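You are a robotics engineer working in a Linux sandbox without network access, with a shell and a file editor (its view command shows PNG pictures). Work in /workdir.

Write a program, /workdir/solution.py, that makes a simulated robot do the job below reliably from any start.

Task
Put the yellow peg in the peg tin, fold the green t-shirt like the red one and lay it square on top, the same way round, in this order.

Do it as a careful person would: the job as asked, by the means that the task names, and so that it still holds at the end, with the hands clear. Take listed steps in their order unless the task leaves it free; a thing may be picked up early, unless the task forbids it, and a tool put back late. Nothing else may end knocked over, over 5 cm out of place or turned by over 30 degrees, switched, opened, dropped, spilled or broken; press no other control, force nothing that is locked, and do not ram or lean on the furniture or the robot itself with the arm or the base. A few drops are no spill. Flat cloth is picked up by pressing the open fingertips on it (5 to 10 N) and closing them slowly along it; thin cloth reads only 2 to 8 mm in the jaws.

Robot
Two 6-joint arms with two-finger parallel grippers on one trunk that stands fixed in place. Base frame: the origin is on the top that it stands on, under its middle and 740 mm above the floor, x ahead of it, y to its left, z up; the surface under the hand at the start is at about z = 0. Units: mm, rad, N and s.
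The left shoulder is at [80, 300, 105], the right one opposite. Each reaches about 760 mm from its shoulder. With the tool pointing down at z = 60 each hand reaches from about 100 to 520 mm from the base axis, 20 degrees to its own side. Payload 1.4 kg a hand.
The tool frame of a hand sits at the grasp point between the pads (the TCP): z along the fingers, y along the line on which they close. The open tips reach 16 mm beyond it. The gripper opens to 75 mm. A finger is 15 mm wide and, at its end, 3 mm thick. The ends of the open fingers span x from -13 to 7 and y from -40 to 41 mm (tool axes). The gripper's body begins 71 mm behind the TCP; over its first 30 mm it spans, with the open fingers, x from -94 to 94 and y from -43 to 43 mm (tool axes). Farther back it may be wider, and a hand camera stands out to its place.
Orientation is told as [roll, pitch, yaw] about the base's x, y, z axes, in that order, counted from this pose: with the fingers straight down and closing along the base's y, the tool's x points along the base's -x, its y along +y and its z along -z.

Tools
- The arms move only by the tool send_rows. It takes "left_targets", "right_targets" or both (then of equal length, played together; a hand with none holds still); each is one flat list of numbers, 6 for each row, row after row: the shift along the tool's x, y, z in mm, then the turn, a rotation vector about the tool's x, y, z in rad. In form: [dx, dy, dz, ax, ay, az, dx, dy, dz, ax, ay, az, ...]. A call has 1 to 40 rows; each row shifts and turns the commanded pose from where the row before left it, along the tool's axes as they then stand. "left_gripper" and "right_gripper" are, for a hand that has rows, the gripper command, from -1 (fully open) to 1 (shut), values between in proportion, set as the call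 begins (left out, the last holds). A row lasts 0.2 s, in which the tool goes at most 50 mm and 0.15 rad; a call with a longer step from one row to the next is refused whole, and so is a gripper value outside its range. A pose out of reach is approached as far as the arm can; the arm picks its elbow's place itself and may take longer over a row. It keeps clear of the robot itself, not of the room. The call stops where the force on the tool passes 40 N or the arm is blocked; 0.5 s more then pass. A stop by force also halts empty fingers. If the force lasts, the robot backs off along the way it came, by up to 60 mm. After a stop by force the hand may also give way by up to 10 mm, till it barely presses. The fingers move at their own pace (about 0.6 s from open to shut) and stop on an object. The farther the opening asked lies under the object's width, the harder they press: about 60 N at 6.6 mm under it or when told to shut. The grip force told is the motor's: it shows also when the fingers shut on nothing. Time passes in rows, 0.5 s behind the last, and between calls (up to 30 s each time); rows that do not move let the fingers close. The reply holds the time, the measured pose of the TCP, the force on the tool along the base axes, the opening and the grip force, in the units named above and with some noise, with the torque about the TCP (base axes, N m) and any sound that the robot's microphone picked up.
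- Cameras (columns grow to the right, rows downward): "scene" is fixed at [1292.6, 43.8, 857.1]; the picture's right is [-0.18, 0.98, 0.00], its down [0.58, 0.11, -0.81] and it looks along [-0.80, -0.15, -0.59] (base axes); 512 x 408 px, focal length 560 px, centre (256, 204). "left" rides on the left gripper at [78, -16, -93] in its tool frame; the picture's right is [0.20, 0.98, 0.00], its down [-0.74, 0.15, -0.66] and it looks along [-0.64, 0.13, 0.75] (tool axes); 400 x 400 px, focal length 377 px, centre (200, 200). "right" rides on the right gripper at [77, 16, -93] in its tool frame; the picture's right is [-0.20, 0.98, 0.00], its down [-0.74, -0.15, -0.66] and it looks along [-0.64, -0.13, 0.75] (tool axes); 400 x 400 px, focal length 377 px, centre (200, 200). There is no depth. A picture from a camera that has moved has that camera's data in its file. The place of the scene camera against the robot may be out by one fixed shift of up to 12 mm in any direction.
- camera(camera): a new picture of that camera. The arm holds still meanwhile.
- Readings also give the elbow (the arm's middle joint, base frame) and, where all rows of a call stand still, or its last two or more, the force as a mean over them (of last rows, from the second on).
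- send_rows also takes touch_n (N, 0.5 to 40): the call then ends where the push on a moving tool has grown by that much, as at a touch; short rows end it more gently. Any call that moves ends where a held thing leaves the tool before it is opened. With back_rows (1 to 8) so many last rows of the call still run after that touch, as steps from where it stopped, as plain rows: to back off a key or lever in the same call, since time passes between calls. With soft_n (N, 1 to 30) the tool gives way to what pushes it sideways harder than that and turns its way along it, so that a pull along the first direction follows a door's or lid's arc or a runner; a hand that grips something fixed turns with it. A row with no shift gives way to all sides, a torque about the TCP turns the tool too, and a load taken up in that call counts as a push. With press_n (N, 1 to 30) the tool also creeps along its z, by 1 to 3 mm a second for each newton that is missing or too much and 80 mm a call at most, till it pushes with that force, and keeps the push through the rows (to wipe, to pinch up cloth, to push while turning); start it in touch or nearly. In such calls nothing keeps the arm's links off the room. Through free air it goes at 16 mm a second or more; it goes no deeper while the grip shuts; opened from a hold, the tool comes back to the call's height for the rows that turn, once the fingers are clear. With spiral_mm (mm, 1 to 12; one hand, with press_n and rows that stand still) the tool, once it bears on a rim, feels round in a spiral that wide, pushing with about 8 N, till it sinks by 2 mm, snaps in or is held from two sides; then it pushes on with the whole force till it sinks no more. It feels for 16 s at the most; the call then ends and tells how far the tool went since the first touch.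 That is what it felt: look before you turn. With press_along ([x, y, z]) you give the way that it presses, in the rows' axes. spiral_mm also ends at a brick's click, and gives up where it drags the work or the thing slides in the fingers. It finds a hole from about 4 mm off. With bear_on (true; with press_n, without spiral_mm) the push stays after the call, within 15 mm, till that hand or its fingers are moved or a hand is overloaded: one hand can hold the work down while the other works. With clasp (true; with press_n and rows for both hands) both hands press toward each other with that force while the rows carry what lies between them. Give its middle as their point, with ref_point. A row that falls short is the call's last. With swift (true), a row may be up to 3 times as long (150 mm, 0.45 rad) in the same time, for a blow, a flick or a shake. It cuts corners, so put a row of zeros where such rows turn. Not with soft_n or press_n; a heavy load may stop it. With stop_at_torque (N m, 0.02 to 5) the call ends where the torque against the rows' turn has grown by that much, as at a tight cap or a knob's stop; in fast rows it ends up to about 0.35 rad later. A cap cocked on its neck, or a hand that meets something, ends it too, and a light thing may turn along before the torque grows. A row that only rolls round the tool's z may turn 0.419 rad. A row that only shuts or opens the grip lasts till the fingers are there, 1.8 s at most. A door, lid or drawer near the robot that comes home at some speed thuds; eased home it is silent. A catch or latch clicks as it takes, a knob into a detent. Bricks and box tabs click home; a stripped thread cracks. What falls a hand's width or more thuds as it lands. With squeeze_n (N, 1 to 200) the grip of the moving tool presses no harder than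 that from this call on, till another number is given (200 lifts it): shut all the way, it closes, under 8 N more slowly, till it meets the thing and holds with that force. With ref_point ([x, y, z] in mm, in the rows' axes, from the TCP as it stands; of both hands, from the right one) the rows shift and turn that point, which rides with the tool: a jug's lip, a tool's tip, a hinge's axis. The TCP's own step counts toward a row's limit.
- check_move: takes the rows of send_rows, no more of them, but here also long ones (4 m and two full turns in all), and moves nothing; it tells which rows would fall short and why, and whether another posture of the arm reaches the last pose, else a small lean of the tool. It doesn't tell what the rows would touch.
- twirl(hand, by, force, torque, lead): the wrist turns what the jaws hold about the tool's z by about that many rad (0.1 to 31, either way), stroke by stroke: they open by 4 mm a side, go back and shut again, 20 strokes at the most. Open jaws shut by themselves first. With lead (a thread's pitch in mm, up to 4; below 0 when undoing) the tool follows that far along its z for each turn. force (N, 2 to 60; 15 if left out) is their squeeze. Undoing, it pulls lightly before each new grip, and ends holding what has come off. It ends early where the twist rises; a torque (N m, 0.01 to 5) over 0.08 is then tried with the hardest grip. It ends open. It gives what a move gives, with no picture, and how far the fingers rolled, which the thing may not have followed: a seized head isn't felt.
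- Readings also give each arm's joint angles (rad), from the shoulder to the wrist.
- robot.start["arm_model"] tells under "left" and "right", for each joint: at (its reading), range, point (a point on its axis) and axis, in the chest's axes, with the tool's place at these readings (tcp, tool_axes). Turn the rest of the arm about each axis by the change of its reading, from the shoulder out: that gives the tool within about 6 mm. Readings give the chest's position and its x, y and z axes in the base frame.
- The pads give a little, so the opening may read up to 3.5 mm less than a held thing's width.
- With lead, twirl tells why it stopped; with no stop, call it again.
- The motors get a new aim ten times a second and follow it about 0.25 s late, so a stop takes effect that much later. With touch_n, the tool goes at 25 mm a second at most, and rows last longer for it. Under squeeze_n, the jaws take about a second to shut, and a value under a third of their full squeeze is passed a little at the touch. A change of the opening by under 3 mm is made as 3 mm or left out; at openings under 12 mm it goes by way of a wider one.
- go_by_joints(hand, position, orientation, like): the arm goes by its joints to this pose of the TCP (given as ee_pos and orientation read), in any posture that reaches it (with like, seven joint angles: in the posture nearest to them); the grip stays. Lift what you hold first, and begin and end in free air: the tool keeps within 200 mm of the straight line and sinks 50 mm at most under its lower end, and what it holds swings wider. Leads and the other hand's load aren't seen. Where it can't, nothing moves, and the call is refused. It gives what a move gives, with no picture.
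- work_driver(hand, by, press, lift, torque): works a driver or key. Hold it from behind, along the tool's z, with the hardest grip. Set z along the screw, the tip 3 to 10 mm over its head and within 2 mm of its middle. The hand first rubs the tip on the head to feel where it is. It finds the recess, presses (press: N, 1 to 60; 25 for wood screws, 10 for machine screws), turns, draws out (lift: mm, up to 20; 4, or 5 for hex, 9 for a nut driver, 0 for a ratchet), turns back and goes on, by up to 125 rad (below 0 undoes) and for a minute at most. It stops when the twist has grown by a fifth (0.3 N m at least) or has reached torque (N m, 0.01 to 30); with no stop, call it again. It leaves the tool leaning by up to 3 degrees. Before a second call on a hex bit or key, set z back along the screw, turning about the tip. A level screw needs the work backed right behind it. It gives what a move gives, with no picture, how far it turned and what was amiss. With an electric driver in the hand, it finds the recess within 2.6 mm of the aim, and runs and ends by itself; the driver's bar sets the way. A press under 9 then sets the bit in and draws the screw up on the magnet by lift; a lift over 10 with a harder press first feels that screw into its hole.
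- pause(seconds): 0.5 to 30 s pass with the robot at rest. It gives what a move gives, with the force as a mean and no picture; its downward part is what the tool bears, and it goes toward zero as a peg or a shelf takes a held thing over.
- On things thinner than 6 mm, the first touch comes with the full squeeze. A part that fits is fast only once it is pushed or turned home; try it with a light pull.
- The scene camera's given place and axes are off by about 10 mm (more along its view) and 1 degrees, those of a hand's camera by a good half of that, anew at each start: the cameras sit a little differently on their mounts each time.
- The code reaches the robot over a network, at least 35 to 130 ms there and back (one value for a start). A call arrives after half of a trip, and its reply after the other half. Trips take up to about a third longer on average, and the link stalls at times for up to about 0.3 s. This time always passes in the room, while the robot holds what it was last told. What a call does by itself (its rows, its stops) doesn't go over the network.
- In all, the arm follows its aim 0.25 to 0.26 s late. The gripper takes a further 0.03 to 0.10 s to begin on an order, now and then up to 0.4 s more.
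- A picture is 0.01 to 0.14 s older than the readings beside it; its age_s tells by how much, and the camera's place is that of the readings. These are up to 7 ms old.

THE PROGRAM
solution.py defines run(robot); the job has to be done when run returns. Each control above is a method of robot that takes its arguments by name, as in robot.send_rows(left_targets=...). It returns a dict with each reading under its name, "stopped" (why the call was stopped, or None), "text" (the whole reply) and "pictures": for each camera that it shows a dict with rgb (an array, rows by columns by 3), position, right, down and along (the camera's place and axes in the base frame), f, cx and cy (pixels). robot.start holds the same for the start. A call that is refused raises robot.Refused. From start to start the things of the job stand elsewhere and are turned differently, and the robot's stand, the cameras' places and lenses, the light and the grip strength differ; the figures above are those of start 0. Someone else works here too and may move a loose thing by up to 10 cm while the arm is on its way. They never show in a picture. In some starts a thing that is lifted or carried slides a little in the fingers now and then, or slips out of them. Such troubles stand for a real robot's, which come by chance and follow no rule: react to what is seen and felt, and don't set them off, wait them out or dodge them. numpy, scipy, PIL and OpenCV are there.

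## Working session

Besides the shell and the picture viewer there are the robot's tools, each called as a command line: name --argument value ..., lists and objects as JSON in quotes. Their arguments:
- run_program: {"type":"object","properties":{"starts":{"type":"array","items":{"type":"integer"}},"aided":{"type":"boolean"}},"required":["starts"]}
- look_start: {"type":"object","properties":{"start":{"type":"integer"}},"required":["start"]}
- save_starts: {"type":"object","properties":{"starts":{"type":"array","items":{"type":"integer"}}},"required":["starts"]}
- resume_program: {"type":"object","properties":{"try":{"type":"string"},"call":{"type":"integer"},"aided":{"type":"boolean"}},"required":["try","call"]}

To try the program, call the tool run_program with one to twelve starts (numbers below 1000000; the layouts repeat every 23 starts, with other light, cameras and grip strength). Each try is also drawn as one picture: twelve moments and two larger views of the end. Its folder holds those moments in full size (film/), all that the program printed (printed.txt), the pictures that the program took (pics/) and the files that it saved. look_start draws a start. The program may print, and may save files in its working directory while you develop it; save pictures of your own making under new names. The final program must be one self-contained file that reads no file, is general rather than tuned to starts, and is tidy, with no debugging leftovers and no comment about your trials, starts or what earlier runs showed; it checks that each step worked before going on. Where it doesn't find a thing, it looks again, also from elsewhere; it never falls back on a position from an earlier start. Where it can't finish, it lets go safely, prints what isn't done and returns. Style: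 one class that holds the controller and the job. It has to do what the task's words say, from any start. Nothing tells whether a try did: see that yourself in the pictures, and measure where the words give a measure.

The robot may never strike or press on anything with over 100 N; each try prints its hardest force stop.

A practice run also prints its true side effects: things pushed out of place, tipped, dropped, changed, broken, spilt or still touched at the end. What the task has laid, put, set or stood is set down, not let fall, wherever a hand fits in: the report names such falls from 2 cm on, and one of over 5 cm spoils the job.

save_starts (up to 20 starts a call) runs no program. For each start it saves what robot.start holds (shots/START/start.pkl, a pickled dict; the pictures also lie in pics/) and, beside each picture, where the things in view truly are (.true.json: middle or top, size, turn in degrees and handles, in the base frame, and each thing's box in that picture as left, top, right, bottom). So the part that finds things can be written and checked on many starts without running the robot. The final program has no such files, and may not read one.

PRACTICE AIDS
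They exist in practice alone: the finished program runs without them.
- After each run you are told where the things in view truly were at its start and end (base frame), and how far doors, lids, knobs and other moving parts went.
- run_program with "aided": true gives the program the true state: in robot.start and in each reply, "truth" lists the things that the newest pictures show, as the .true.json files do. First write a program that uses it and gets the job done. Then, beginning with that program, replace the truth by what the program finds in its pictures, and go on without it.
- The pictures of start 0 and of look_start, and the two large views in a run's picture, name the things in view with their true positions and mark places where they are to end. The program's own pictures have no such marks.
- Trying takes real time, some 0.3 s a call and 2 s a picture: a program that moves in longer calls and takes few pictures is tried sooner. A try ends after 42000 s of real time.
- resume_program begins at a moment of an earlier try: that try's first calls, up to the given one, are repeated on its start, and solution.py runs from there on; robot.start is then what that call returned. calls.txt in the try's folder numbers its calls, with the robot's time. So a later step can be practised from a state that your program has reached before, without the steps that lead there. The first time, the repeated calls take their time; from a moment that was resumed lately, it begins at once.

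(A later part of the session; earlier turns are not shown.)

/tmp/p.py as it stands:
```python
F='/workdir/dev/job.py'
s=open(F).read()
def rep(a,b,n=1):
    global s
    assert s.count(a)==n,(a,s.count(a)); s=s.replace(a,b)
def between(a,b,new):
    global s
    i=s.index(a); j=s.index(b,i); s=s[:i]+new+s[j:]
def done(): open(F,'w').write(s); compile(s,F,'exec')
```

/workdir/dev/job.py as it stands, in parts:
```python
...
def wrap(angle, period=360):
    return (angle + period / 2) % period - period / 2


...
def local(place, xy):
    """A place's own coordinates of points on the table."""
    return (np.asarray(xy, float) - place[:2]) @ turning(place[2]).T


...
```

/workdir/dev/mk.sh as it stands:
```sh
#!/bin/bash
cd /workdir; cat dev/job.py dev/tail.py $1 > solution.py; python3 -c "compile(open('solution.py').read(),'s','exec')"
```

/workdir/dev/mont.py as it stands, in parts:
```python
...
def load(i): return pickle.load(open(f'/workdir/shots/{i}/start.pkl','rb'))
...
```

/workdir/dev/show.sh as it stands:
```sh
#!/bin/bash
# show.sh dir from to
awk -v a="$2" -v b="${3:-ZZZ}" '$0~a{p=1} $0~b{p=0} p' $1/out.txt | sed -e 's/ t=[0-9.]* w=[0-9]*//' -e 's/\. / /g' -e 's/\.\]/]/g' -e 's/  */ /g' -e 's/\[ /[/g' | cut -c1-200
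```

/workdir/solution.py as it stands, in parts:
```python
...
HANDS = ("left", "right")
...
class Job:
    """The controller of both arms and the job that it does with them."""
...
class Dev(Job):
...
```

run_program --starts '[485,486,487,490,491,492,496,497,498,499,500,503]'

```text
start 485: the program ran to its end; ended at 340 s after 147 calls; force stops 0; side effects: none; picture: runs/025_start485/film.png
truly, at the start (base frame, mm): yellow peg middle [523.0, -414.0, 8.0], turned -25.0 degrees; camp tin top [428.0, -303.0, 4.0], turned 96.0 degrees; green t-shirt middle [337.0, 27.0, 2.0], its own corners (two of the hem, then the upper outer ends) [[569.0, 192.0, 2.0], [568.0, -141.0, 2.0], [221.0, -225.0, 3.0], [223.0, 280.0, 3.0]], the middle of its top edge [134.0, 28.0, 2.0], 100% lying open; lamp battery middle [270.0, -670.0, 141.0], turned 94.0 degrees; folded red t-shirt middle [320.0, 418.0, 31.0], turned 96.0 degrees; folded blue t-shirt middle [318.0, 422.0, 10.0], turned 94.0 degrees; kitchen scale middle [120.0, -730.0, 129.0], turned 180.0 degrees; battery charger middle [440.0, -730.0, 150.0], turned -90.0 degrees; dolly peg middle [423.0, -322.0, 12.0], turned 6.0 degrees; dolly peg middle [437.0, -340.0, 12.0], turned -174.0 degrees; peg tin middle [428.0, -303.0, 18.0], turned 96.0 degrees
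truly, at the end (base frame, mm): yellow peg middle [429.0, -282.0, 12.0], turned 6.0 degrees; camp tin top [428.0, -303.0, 4.0], turned 96.0 degrees; green t-shirt middle [319.0, 427.0, 55.0], its own corners (two of the hem, then the upper outer ends) [[232.0, 384.0, 49.0], [232.0, 470.0, 47.0], [293.0, 375.0, 55.0], [289.0, 430.0, 46.0]], the middle of its top edge [215.0, 411.0, 43.0], 27% lying open; folded red t-shirt middle [320.0, 418.0, 31.0], turned 96.0 degrees; folded blue t-shirt middle [318.0, 422.0, 10.0], turned 94.0 degrees; lamp battery middle [270.0, -670.0, 141.0], turned 94.0 degrees; dolly peg middle [423.0, -322.0, 12.0], turned 6.0 degrees; dolly peg middle [437.0, -340.0, 12.0], turned -174.0 degrees; peg tin middle [428.0, -303.0, 18.0], turned 96.0 degrees; kitchen scale middle [120.0, -730.0, 129.0], turned 180.0 degrees; battery charger middle [440.0, -730.0, 150.0], turned -90.0 degrees

start 486: the program ran to its end; ended at 292 s after 133 calls; force stops 0; side effects: none; picture: runs/025_start486/film.png
truly, at the start (base frame, mm): yellow peg middle [563.0, -205.0, 8.0], turned -58.0 degrees; camp tin top [492.0, -324.0, 4.0], turned 95.0 degrees; green t-shirt middle [296.0, 48.0, 2.0], its own corners (two of the hem, then the upper outer ends) [[532.0, 208.0, 2.0], [523.0, -125.0, 2.0], [174.0, -201.0, 3.0], [189.0, 303.0, 2.0]], the middle of its top edge [93.0, 54.0, 2.0], 100% lying open; dolly peg middle [487.0, -343.0, 12.0], turned 5.0 degrees; peg tin middle [492.0, -324.0, 18.0], turned 95.0 degrees; dolly peg middle [501.0, -361.0, 12.0], turned -175.0 degrees; folded red t-shirt middle [444.0, 461.0, 31.0], turned 104.0 degrees; folded blue t-shirt middle [442.0, 463.0, 10.0], turned 102.0 degrees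; lamp battery middle [270.0, -620.0, 141.0], turned 94.0 degrees; battery charger middle [440.0, -680.0, 150.0], turned -90.0 degrees; lamp battery middle [270.0, -700.0, 141.0], turned 97.0 degrees
truly, at the end (base frame, mm): yellow peg middle [493.0, -307.0, 12.0], turned 6.0 degrees; camp tin top [492.0, -324.0, 4.0], turned 95.0 degrees; green t-shirt middle [444.0, 470.0, 56.0], its own corners (two of the hem, then the upper outer ends) [[363.0, 416.0, 48.0], [348.0, 489.0, 46.0], [437.0, 496.0, 59.0], [431.0, 497.0, 46.0]], the middle of its top edge [345.0, 436.0, 43.0], 26% lying open; lamp battery middle [270.0, -620.0, 141.0], turned 94.0 degrees; folded red t-shirt middle [444.0, 461.0, 31.0], turned 104.0 degrees; lamp battery middle [270.0, -700.0, 141.0], turned 97.0 degrees; folded blue t-shirt middle [442.0, 463.0, 10.0], turned 102.0 degrees; kitchen scale middle [120.0, -680.0, 129.0], turned 180.0 degrees; battery charger middle [440.0, -680.0, 150.0], turned -90.0 degrees; dolly peg middle [487.0, -343.0, 12.0], turned 5.0 degrees; dolly peg middle [501.0, -361.0, 12.0], turned -175.0 degrees; peg tin middle [492.0, -324.0, 18.0], turned 95.0 degrees

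start 487: the program ran to its end; ended at 293 s after 128 calls; force stops 0; side effects: none; picture: runs/025_start487/film.png
truly, at the start (base frame, mm): yellow peg middle [503.0, -175.0, 8.0], turned -135.0 degrees; camp tin top [326.0, -231.0, 4.0], turned 99.0 degrees; green t-shirt middle [357.0, 184.0, 2.0], its own corners (two of the hem, then the upper outer ends) [[599.0, 336.0, 2.0], [577.0, 3.0, 2.0], [226.0, -60.0, 3.0], [259.0, 444.0, 3.0]], the middle of its top edge [155.0, 197.0, 2.0], 100% lying open; dolly peg middle [337.0, -268.0, 12.0], turned -171.0 degrees; dolly peg middle [322.0, -251.0, 12.0], turned 9.0 degrees; peg tin middle [326.0, -231.0, 18.0], turned 99.0 degrees
truly, at the end (base frame, mm): yellow peg middle [333.0, -207.0, 12.0], turned -173.0 degrees; camp tin top [326.0, -231.0, 4.0], turned 99.0 degrees; green t-shirt middle [458.0, 582.0, 55.0], its own corners (two of the hem, then the upper outer ends) [[409.0, 502.0, 48.0], [367.0, 591.0, 48.0], [429.0, 566.0, 50.0], [398.0, 590.0, 57.0]], the middle of its top edge [371.0, 521.0, 43.0], 27% lying open; lamp battery middle [270.0, -520.0, 141.0], turned 94.0 degrees; kitchen scale tare button middle [65.0, -494.0, 139.0], slid to -0.0 (shut 0.0, open 2.0); kitchen scale middle [120.0, -580.0, 129.0], turned 180.0 degrees; battery charger middle [440.0, -580.0, 150.0], turned -90.0 degrees; dolly peg middle [337.0, -268.0, 12.0], turned -171.0 degrees; dolly peg middle [322.0, -251.0, 12.0], turned 9.0 degrees; peg tin middle [326.0, -231.0, 18.0], turned 99.0 degrees; folded red t-shirt middle [460.0, 587.0, 31.0], turned 124.0 degrees; folded blue t-shirt middle [458.0, 598.0, 10.0], turned 122.0 degrees
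truly, parts that move: kitchen scale tare button slides from 0 (shut) to 2 (open) mm: -0 at the start, -0 to -0 on the way, -0 at the end

start 490: the program ran to its end; ended at 296 s after 126 calls; force stops 0; side effects: none; picture: runs/025_start490/film.png
truly, at the start (base frame, mm): yellow peg middle [523.0, -215.0, 8.0], turned -65.0 degrees; camp tin top [326.0, -161.0, 4.0], turned 94.0 degrees; green t-shirt middle [348.0, 156.0, 2.0], its own corners (two of the hem, then the upper outer ends) [[585.0, 315.0, 2.0], [574.0, -18.0, 2.0], [225.0, -92.0, 3.0], [241.0, 412.0, 3.0]], the middle of its top edge [145.0, 163.0, 2.0], 100% lying open; dolly peg middle [334.0, -198.0, 12.0], turned -176.0 degrees; dolly peg middle [321.0, -180.0, 12.0], turned 4.0 degrees; peg tin middle [326.0, -161.0, 18.0], turned 94.0 degrees; folded red t-shirt middle [422.0, 504.0, 31.0], turned 102.0 degrees; folded blue t-shirt middle [419.0, 506.0, 10.0], turned 100.0 degrees; kitchen scale middle [70.0, -580.0, 129.0], turned 180.0 degrees
truly, at the end (base frame, mm): yellow peg middle [328.0, -141.0, 12.0], turned 5.0 degrees; camp tin top [326.0, -161.0, 4.0], turned 94.0 degrees; green t-shirt middle [420.0, 505.0, 55.0], its own corners (two of the hem, then the upper outer ends) [[334.0, 433.0, 48.0], [329.0, 528.0, 43.0], [391.0, 502.0, 51.0], [388.0, 534.0, 60.0]], the middle of its top edge [325.0, 482.0, 49.0], 26% lying open; lamp battery middle [220.0, -520.0, 141.0], turned 94.0 degrees; battery charger middle [390.0, -580.0, 150.0], turned -90.0 degrees; kitchen scale middle [70.0, -580.0, 129.0], turned 180.0 degrees; folded red t-shirt middle [422.0, 504.0, 31.0], turned 102.0 degrees; folded blue t-shirt middle [419.0, 506.0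, 10.0], turned 100.0 degrees; dolly peg middle [334.0, -198.0, 12.0], turned -176.0 degrees; dolly peg middle [321.0, -180.0, 12.0], turned 4.0 degrees; peg tin middle [326.0, -161.0, 18.0], turned 94.0 degrees
truly, parts that move: kitchen scale tare button slides from 0 (shut) to 2 (open) mm: -0 at the start, -0 to -0 on the way, -0 at the end

start 491: the program ran to its end; ended at 305 s after 128 calls; force stops 0; side effects: none; picture: runs/025_start491/film.png
truly, at the start (base frame, mm): yellow peg middle [462.0, -295.0, 8.0], turned -125.0 degrees; camp tin top [391.0, -140.0, 4.0], turned 93.0 degrees; green t-shirt middle [386.0, 155.0, 2.0], its own corners (two of the hem, then the upper outer ends) [[612.0, 329.0, 2.0], [623.0, -4.0, 2.0], [279.0, -101.0, 3.0], [263.0, 403.0, 3.0]], the middle of its top edge [183.0, 148.0, 2.0], 100% lying open; dolly peg middle [398.0, -177.0, 12.0], turned -177.0 degrees; dolly peg middle [385.0, -159.0, 12.0], turned 3.0 degrees; peg tin middle [391.0, -140.0, 18.0], turned 93.0 degrees; folded red t-shirt middle [495.0, 546.0, 31.0], turned 92.0 degrees; folded blue t-shirt middle [495.0, 554.0, 10.0], turned 89.0 degrees; kitchen scale middle [120.0, -580.0, 129.0], turned 180.0 degrees
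truly, at the end (base frame, mm): yellow peg middle [398.0, -117.0, 12.0], turned -177.0 degrees; camp tin top [391.0, -140.0, 4.0], turned 93.0 degrees; green t-shirt middle [486.0, 503.0, 51.0], its own corners (two of the hem, then the upper outer ends) [[402.0, 451.0, 45.0], [438.0, 640.0, 43.0], [449.0, 502.0, 50.0], [434.0, 510.0, 49.0]], the middle of its top edge [394.0, 514.0, 43.0], 26% lying open; lamp battery middle [270.0, -520.0, 141.0], turned 94.0 degrees; kitchen scale tare button middle [65.0, -494.0, 139.0], slid to -0.0 (shut 0.0, open 2.0); kitchen scale middle [120.0, -580.0, 129.0], turned 180.0 degrees; battery charger middle [440.0, -580.0, 150.0], turned -90.0 degrees; folded red t-shirt middle [495.0, 547.0, 31.0], turned 92.0 degrees; dolly peg middle [398.0, -177.0, 12.0], turned -177.0 degrees; dolly peg middle [385.0, -159.0, 12.0], turned 3.0 degrees; folded blue t-shirt middle [496.0, 554.0, 10.0], turned 90.0 degrees; peg tin middle [391.0, -140.0, 18.0], turned 93.0 degrees
truly, parts that move: kitchen scale tare button slides from 0 (shut) to 2 (open) mm: -0 at the start, -0 to -0 on the way, -0 at the end

start 492: the program ran to its end; ended at 332 s after 148 calls; force stops 0; side effects: none; picture: runs/025_start492/film.png
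truly, at the start (base frame, mm): yellow peg middle [523.0, -134.0, 8.0], turned 166.0 degrees; camp tin top [307.0, -227.0, 4.0], turned 50.0 degrees; green t-shirt middle [329.0, 140.0, 2.0], its own corners (two of the hem, then the upper outer ends) [[568.0, 295.0, 2.0], [552.0, -37.0, 2.0], [202.0, -106.0, 3.0], [227.0, 398.0, 3.0]], the middle of its top edge [126.0, 150.0, 2.0], 100% lying open; dolly peg middle [287.0, -260.0, 12.0], turned 140.0 degrees; peg tin middle [307.0, -227.0, 18.0], turned 50.0 degrees; dolly peg middle [290.0, -237.0, 12.0], turned -40.0 degrees; folded red t-shirt middle [226.0, 561.0, 31.0], turned 107.0 degrees; folded blue t-shirt middle [224.0, 564.0, 10.0], turned 104.0 degrees; kitchen scale tare button middle [15.0, -494.0, 139.0], slid to -0.0 (shut 0.0, open 2.0); kitchen scale middle [70.0, -580.0, 129.0], turned 180.0 degrees
truly, at the end (base frame, mm): yellow peg middle [329.0, -211.0, 12.0], turned 140.0 degrees; camp tin top [307.0, -227.0, 4.0], turned 50.0 degrees; green t-shirt middle [229.0, 564.0, 54.0], its own corners (two of the hem, then the upper outer ends) [[177.0, 479.0, 48.0], [142.0, 585.0, 47.0], [215.0, 506.0, 58.0], [166.0, 589.0, 58.0]], the middle of its top edge [125.0, 530.0, 43.0], 29% lying open; lamp battery middle [220.0, -520.0, 141.0], turned 94.0 degrees; battery charger middle [390.0, -580.0, 150.0], turned -90.0 degrees; kitchen scale middle [70.0, -580.0, 129.0], turned 180.0 degrees; folded red t-shirt middle [226.0, 561.0, 31.0], turned 107.0 degrees; dolly peg middle [287.0, -260.0, 12.0], turned 140.0 degrees; dolly peg middle [290.0, -237.0, 12.0], turned -40.0 degrees; folded blue t-shirt middle [224.0, 564.0, 10.0], turned 104.0 degrees; peg tin middle [307.0, -227.0, 18.0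], turned 50.0 degrees
truly, parts that move: kitchen scale tare button slides from 0 (shut) to 2 (open) mm: -0 at the start, -0 to -0 on the way, -0 at the end

start 496: the program ran to its end; ended at 370 s after 154 calls; force stops 0; side effects: none; picture: runs/025_start496/film.png
truly, at the start (base frame, mm): yellow peg middle [542.0, -146.0, 8.0], turned 111.0 degrees; camp tin top [308.0, -237.0, 4.0], turned 71.0 degrees; green t-shirt middle [331.0, 171.0, 2.0], its own corners (two of the hem, then the upper outer ends) [[559.0, 342.0, 2.0], [566.0, 9.0, 2.0], [221.0, -84.0, 3.0], [211.0, 421.0, 3.0]], the middle of its top edge [128.0, 167.0, 2.0], 100% lying open; dolly peg middle [301.0, -274.0, 12.0], turned 161.0 degrees; peg tin middle [308.0, -237.0, 18.0], turned 71.0 degrees; dolly peg middle [296.0, -253.0, 12.0], turned -19.0 degrees; kitchen scale middle [70.0, -580.0, 129.0], turned 180.0 degrees
truly, at the end (base frame, mm): yellow peg middle [323.0, -212.0, 12.0], turned 163.0 degrees; camp tin top [308.0, -237.0, 4.0], turned 71.0 degrees; green t-shirt middle [390.0, 547.0, 55.0], its own corners (two of the hem, then the upper outer ends) [[300.0, 514.0, 48.0], [318.0, 602.0, 48.0], [361.0, 566.0, 51.0], [365.0, 602.0, 50.0]], the middle of its top edge [289.0, 566.0, 43.0], 27% lying open; lamp battery middle [220.0, -520.0, 141.0], turned 94.0 degrees; battery charger middle [390.0, -580.0, 150.0], turned -90.0 degrees; kitchen scale tare button middle [15.0, -494.0, 139.0], slid to -0.0 (shut 0.0, open 2.0); kitchen scale middle [70.0, -580.0, 129.0], turned 180.0 degrees; dolly peg middle [301.0, -274.0, 12.0], turned 161.0 degrees; dolly peg middle [296.0, -253.0, 12.0], turned -19.0 degrees; folded red t-shirt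 middle [388.0, 554.0, 31.0], turned 79.0 degrees; peg tin middle [308.0, -237.0, 18.0], turned 71.0 degrees; folded blue t-shirt middle [391.0, 565.0, 10.0], turned 76.0 degrees
truly, parts that move: kitchen scale tare button slides from 0 (shut) to 2 (open) mm: -0 at the start, -0 to -0 on the way, -0 at the end

start 497: the program ran to its end; ended at 302 s after 130 calls; force stops 0; side effects: none; picture: runs/025_start497/film.png
truly, at the start (base frame, mm): yellow peg middle [489.0, -406.0, 8.0], turned -56.0 degrees; camp tin top [478.0, -224.0, 4.0], turned 78.0 degrees; green t-shirt middle [434.0, 46.0, 2.0], its own corners (two of the hem, then the upper outer ends) [[677.0, 196.0, 2.0], [653.0, -137.0, 2.0], [301.0, -197.0, 3.0], [338.0, 307.0, 3.0]], the middle of its top edge [232.0, 61.0, 2.0], 100% lying open; dolly peg middle [467.0, -242.0, 12.0], turned -12.0 degrees; dolly peg middle [475.0, -263.0, 12.0], turned 168.0 degrees; peg tin middle [478.0, -224.0, 18.0], turned 78.0 degrees; folded red t-shirt middle [431.0, 445.0, 31.0], turned 115.0 degrees; folded blue t-shirt middle [429.0, 455.0, 10.0], turned 113.0 degrees; lamp battery middle [320.0, -620.0, 141.0], turned 94.0 degrees; battery charger middle [490.0, -680.0, 150.0], turned -90.0 degrees; lamp battery middle [320.0, -700.0, 141.0], turned 97.0 degrees; kitchen scale middle [170.0, -680.0, 129.0], turned 180.0 degrees
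truly, at the end (base frame, mm): yellow peg middle [482.0, -205.0, 12.0], turned -12.0 degrees; camp tin top [478.0, -224.0, 4.0], turned 78.0 degrees; green t-shirt middle [426.0, 450.0, 54.0], its own corners (two of the hem, then the upper outer ends) [[367.0, 393.0, 49.0], [344.0, 466.0, 49.0], [407.0, 392.0, 55.0], [361.0, 461.0, 60.0]], the middle of its top edge [329.0, 402.0, 43.0], 28% lying open; lamp battery middle [320.0, -620.0, 141.0], turned 94.0 degrees; kitchen scale middle [170.0, -680.0, 129.0], turned 180.0 degrees; lamp battery middle [320.0, -700.0, 141.0], turned 97.0 degrees; dolly peg middle [467.0, -242.0, 12.0], turned -12.0 degrees; dolly peg middle [475.0, -263.0, 12.0], turned 168.0 degrees; peg tin middle [478.0, -224.0, 18.0], turned 78.0 degrees; battery charger middle [490.0, -680.0, 150.0], turned -90.0 degrees
truly, parts that move: kitchen scale tare button slides from 0 (shut) to 2 (open) mm: -0 at the start, -0 to -0 on the way, -0 at the end

start 498: the program ran to its end; ended at 314 s after 132 calls; force stops 0; side effects: none; picture: runs/025_start498/film.png
truly, at the start (base frame, mm): yellow peg middle [482.0, -188.0, 8.0], turned 67.0 degrees; camp tin top [347.0, -225.0, 4.0], turned 119.0 degrees; green t-shirt middle [326.0, 146.0, 2.0], its own corners (two of the hem, then the upper outer ends) [[567.0, 299.0, 2.0], [547.0, -34.0, 2.0], [197.0, -99.0, 3.0], [226.0, 405.0, 3.0]], the middle of its top edge [123.0, 158.0, 2.0], 100% lying open; dolly peg middle [370.0, -256.0, 12.0], turned -151.0 degrees; dolly peg middle [350.0, -245.0, 12.0], turned 29.0 degrees; peg tin middle [347.0, -225.0, 18.0], turned 119.0 degrees; kitchen scale middle [70.0, -580.0, 129.0], turned 180.0 degrees
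truly, at the end (base frame, mm): yellow peg middle [341.0, -206.0, 12.0], turned 31.0 degrees; camp tin top [347.0, -225.0, 4.0], turned 119.0 degrees; green t-shirt middle [234.0, 579.0, 54.0], its own corners (two of the hem, then the upper outer ends) [[142.0, 498.0, 58.0], [130.0, 603.0, 47.0], [207.0, 580.0, 51.0], [185.0, 592.0, 47.0]], the middle of its top edge [138.0, 559.0, 56.0], 27% lying open; lamp battery middle [220.0, -520.0, 141.0], turned 94.0 degrees; battery charger middle [390.0, -580.0, 150.0], turned -90.0 degrees; kitchen scale tare button middle [15.0, -494.0, 139.0], slid to -0.0 (shut 0.0, open 2.0); kitchen scale middle [70.0, -580.0, 129.0], turned 180.0 degrees; folded red t-shirt middle [231.0, 583.0, 31.0], turned 101.0 degrees; dolly peg middle [350.0, -245.0, 12.0], turned 29.0 degrees; dolly peg middle [370.0, -256.0, 12.0], turned -151.0 degrees; folded blue t-shirt middle [229.0, 584.0, 10.0], turned 98.0 degrees; peg tin middle [347.0, -225.0, 18.0], turned 119.0 degrees
truly, parts that move: kitchen scale tare button slides from 0 (shut) to 2 (open) mm: -0 at the start, -0 to -0 on the way, -0 at the end

start 499: the program ran to its end; ended at 282 s after 126 calls; force stops 0; side effects: none; picture: runs/025_start499/film.png
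truly, at the start (base frame, mm): yellow peg middle [473.0, -204.0, 8.0], turned -53.0 degrees; camp tin top [317.0, -258.0, 4.0], turned 102.0 degrees; green t-shirt middle [346.0, 147.0, 2.0], its own corners (two of the hem, then the upper outer ends) [[578.0, 313.0, 2.0], [577.0, -20.0, 2.0], [230.0, -105.0, 3.0], [232.0, 400.0, 3.0]], the middle of its top edge [143.0, 148.0, 2.0], 100% lying open; dolly peg middle [330.0, -294.0, 12.0], turned -168.0 degrees; dolly peg middle [315.0, -278.0, 12.0], turned 12.0 degrees; peg tin middle [317.0, -258.0, 18.0], turned 102.0 degrees; folded red t-shirt middle [453.0, 532.0, 31.0], turned 118.0 degrees; folded blue t-shirt middle [450.0, 543.0, 10.0], turned 115.0 degrees
truly, at the end (base frame, mm): yellow peg middle [320.0, -238.0, 12.0], turned 12.0 degrees; camp tin top [317.0, -258.0, 4.0], turned 102.0 degrees; green t-shirt middle [454.0, 530.0, 54.0], its own corners (two of the hem, then the upper outer ends) [[415.0, 448.0, 49.0], [365.0, 539.0, 55.0], [453.0, 477.0, 54.0], [393.0, 556.0, 58.0]], the middle of its top edge [378.0, 474.0, 43.0], 27% lying open; lamp battery middle [270.0, -570.0, 141.0], turned 94.0 degrees; kitchen scale tare button middle [65.0, -544.0, 139.0], slid to -0.0 (shut 0.0, open 2.0); dolly peg middle [330.0, -294.0, 12.0], turned -168.0 degrees; dolly peg middle [315.0, -278.0, 12.0], turned 12.0 degrees; kitchen scale middle [120.0, -630.0, 129.0], turned 180.0 degrees; peg tin middle [317.0, -258.0, 18.0], turned 102.0 degrees; folded red t-shirt middle [453.0, 532.0, 31.0], turned 118.0 degrees; folded blue t-shirt middle [450.0, 543.0, 10.0], turned 115.0 degrees
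truly, parts that move: kitchen scale tare button slides from 0 (shut) to 2 (open) mm: -0 at the start, -0 to -0 on the way, -0 at the end

start 500: the program ran to its end; ended at 119 s after 46 calls; force stops 0; side effects: none; picture: runs/025_start500/film.png
truly, at the start (base frame, mm): yellow peg middle [515.0, -236.0, 8.0], turned 60.0 degrees; camp tin top [469.0, -116.0, 4.0], turned 96.0 degrees; green t-shirt middle [355.0, 179.0, 2.0], its own corners (two of the hem, then the upper outer ends) [[591.0, 340.0, 2.0], [582.0, 7.0, 2.0], [233.0, -70.0, 3.0], [247.0, 434.0, 3.0]], the middle of its top edge [152.0, 184.0, 2.0], 100% lying open; dolly peg middle [477.0, -153.0, 12.0], turned -174.0 degrees; dolly peg middle [463.0, -135.0, 12.0], turned 6.0 degrees; peg tin middle [469.0, -116.0, 18.0], turned 96.0 degrees; kitchen scale tare button middle [65.0, -494.0, 139.0], slid to -0.0 (shut 0.0, open 2.0); kitchen scale middle [120.0, -580.0, 129.0], turned 180.0 degrees
truly, at the end (base frame, mm): yellow peg middle [515.0, -236.0, 8.0], turned 60.0 degrees; camp tin top [469.0, -116.0, 4.0], turned 96.0 degrees; green t-shirt middle [355.0, 179.0, 2.0], its own corners (two of the hem, then the upper outer ends) [[591.0, 340.0, 2.0], [582.0, 7.0, 2.0], [233.0, -70.0, 3.0], [247.0, 434.0, 3.0]], the middle of its top edge [152.0, 184.0, 2.0], 100% lying open; lamp battery middle [270.0, -520.0, 141.0], turned 94.0 degrees; kitchen scale middle [120.0, -580.0, 129.0], turned 180.0 degrees; battery charger middle [440.0, -580.0, 150.0], turned -90.0 degrees; folded red t-shirt middle [321.0, 568.0, 31.0], turned 96.0 degrees; folded blue t-shirt middle [319.0, 573.0, 10.0], turned 93.0 degrees
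truly, parts that move: kitchen scale tare button slides from 0 (shut) to 2 (open) mm: -0 at the start, -0 to -0 on the way, -0 at the end

start 503: the program ran to its end; ended at 373 s after 158 calls; force stops 0; side effects: none; picture: runs/025_start503/film.png
truly, at the start (base frame, mm): yellow peg middle [550.0, -78.0, 8.0], turned 119.0 degrees; camp tin top [404.0, -212.0, 4.0], turned 94.0 degrees; green t-shirt middle [325.0, 166.0, 2.0], its own corners (two of the hem, then the upper outer ends) [[563.0, 323.0, 2.0], [549.0, -10.0, 2.0], [199.0, -81.0, 3.0], [221.0, 423.0, 3.0]], the middle of its top edge [122.0, 175.0, 2.0], 100% lying open; dolly peg middle [412.0, -250.0, 12.0], turned -176.0 degrees; dolly peg middle [398.0, -231.0, 12.0], turned 4.0 degrees; peg tin middle [404.0, -212.0, 18.0], turned 94.0 degrees; folded red t-shirt middle [381.0, 565.0, 31.0], turned 91.0 degrees; battery charger middle [440.0, -580.0, 150.0], turned -90.0 degrees; folded blue t-shirt middle [382.0, 573.0, 10.0], turned 88.0 degrees; lamp battery middle [270.0, -600.0, 141.0], turned 97.0 degrees; kitchen scale middle [120.0, -580.0, 129.0], turned 180.0 degrees
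truly, at the end (base frame, mm): yellow peg middle [399.0, -192.0, 12.0], turned -174.0 degrees; camp tin top [404.0, -212.0, 4.0], turned 94.0 degrees; green t-shirt middle [377.0, 554.0, 53.0], its own corners (two of the hem, then the upper outer ends) [[286.0, 511.0, 49.0], [276.0, 587.0, 47.0], [348.0, 503.0, 61.0], [328.0, 587.0, 50.0]], the middle of its top edge [274.0, 539.0, 43.0], 28% lying open; lamp battery middle [270.0, -520.0, 141.0], turned 94.0 degrees; lamp battery middle [270.0, -600.0, 141.0], turned 97.0 degrees; kitchen scale middle [120.0, -580.0, 129.0], turned 180.0 degrees; battery charger middle [440.0, -580.0, 150.0], turned -90.0 degrees; folded red t-shirt middle [381.0, 565.0, 31.0], turned 91.0 degrees; dolly peg middle [398.0, -231.0, 12.0], turned 4.0 degrees; dolly peg middle [412.0, -250.0, 12.0], turned -176.0 degrees; folded blue t-shirt middle [382.0, 573.0, 10.0], turned 88.0 degrees; peg tin middle [404.0, -212.0, 18.0], turned 94.0 degrees; wax tin middle [270.0, -800.0, 130.0], turned 90.0 degrees
```

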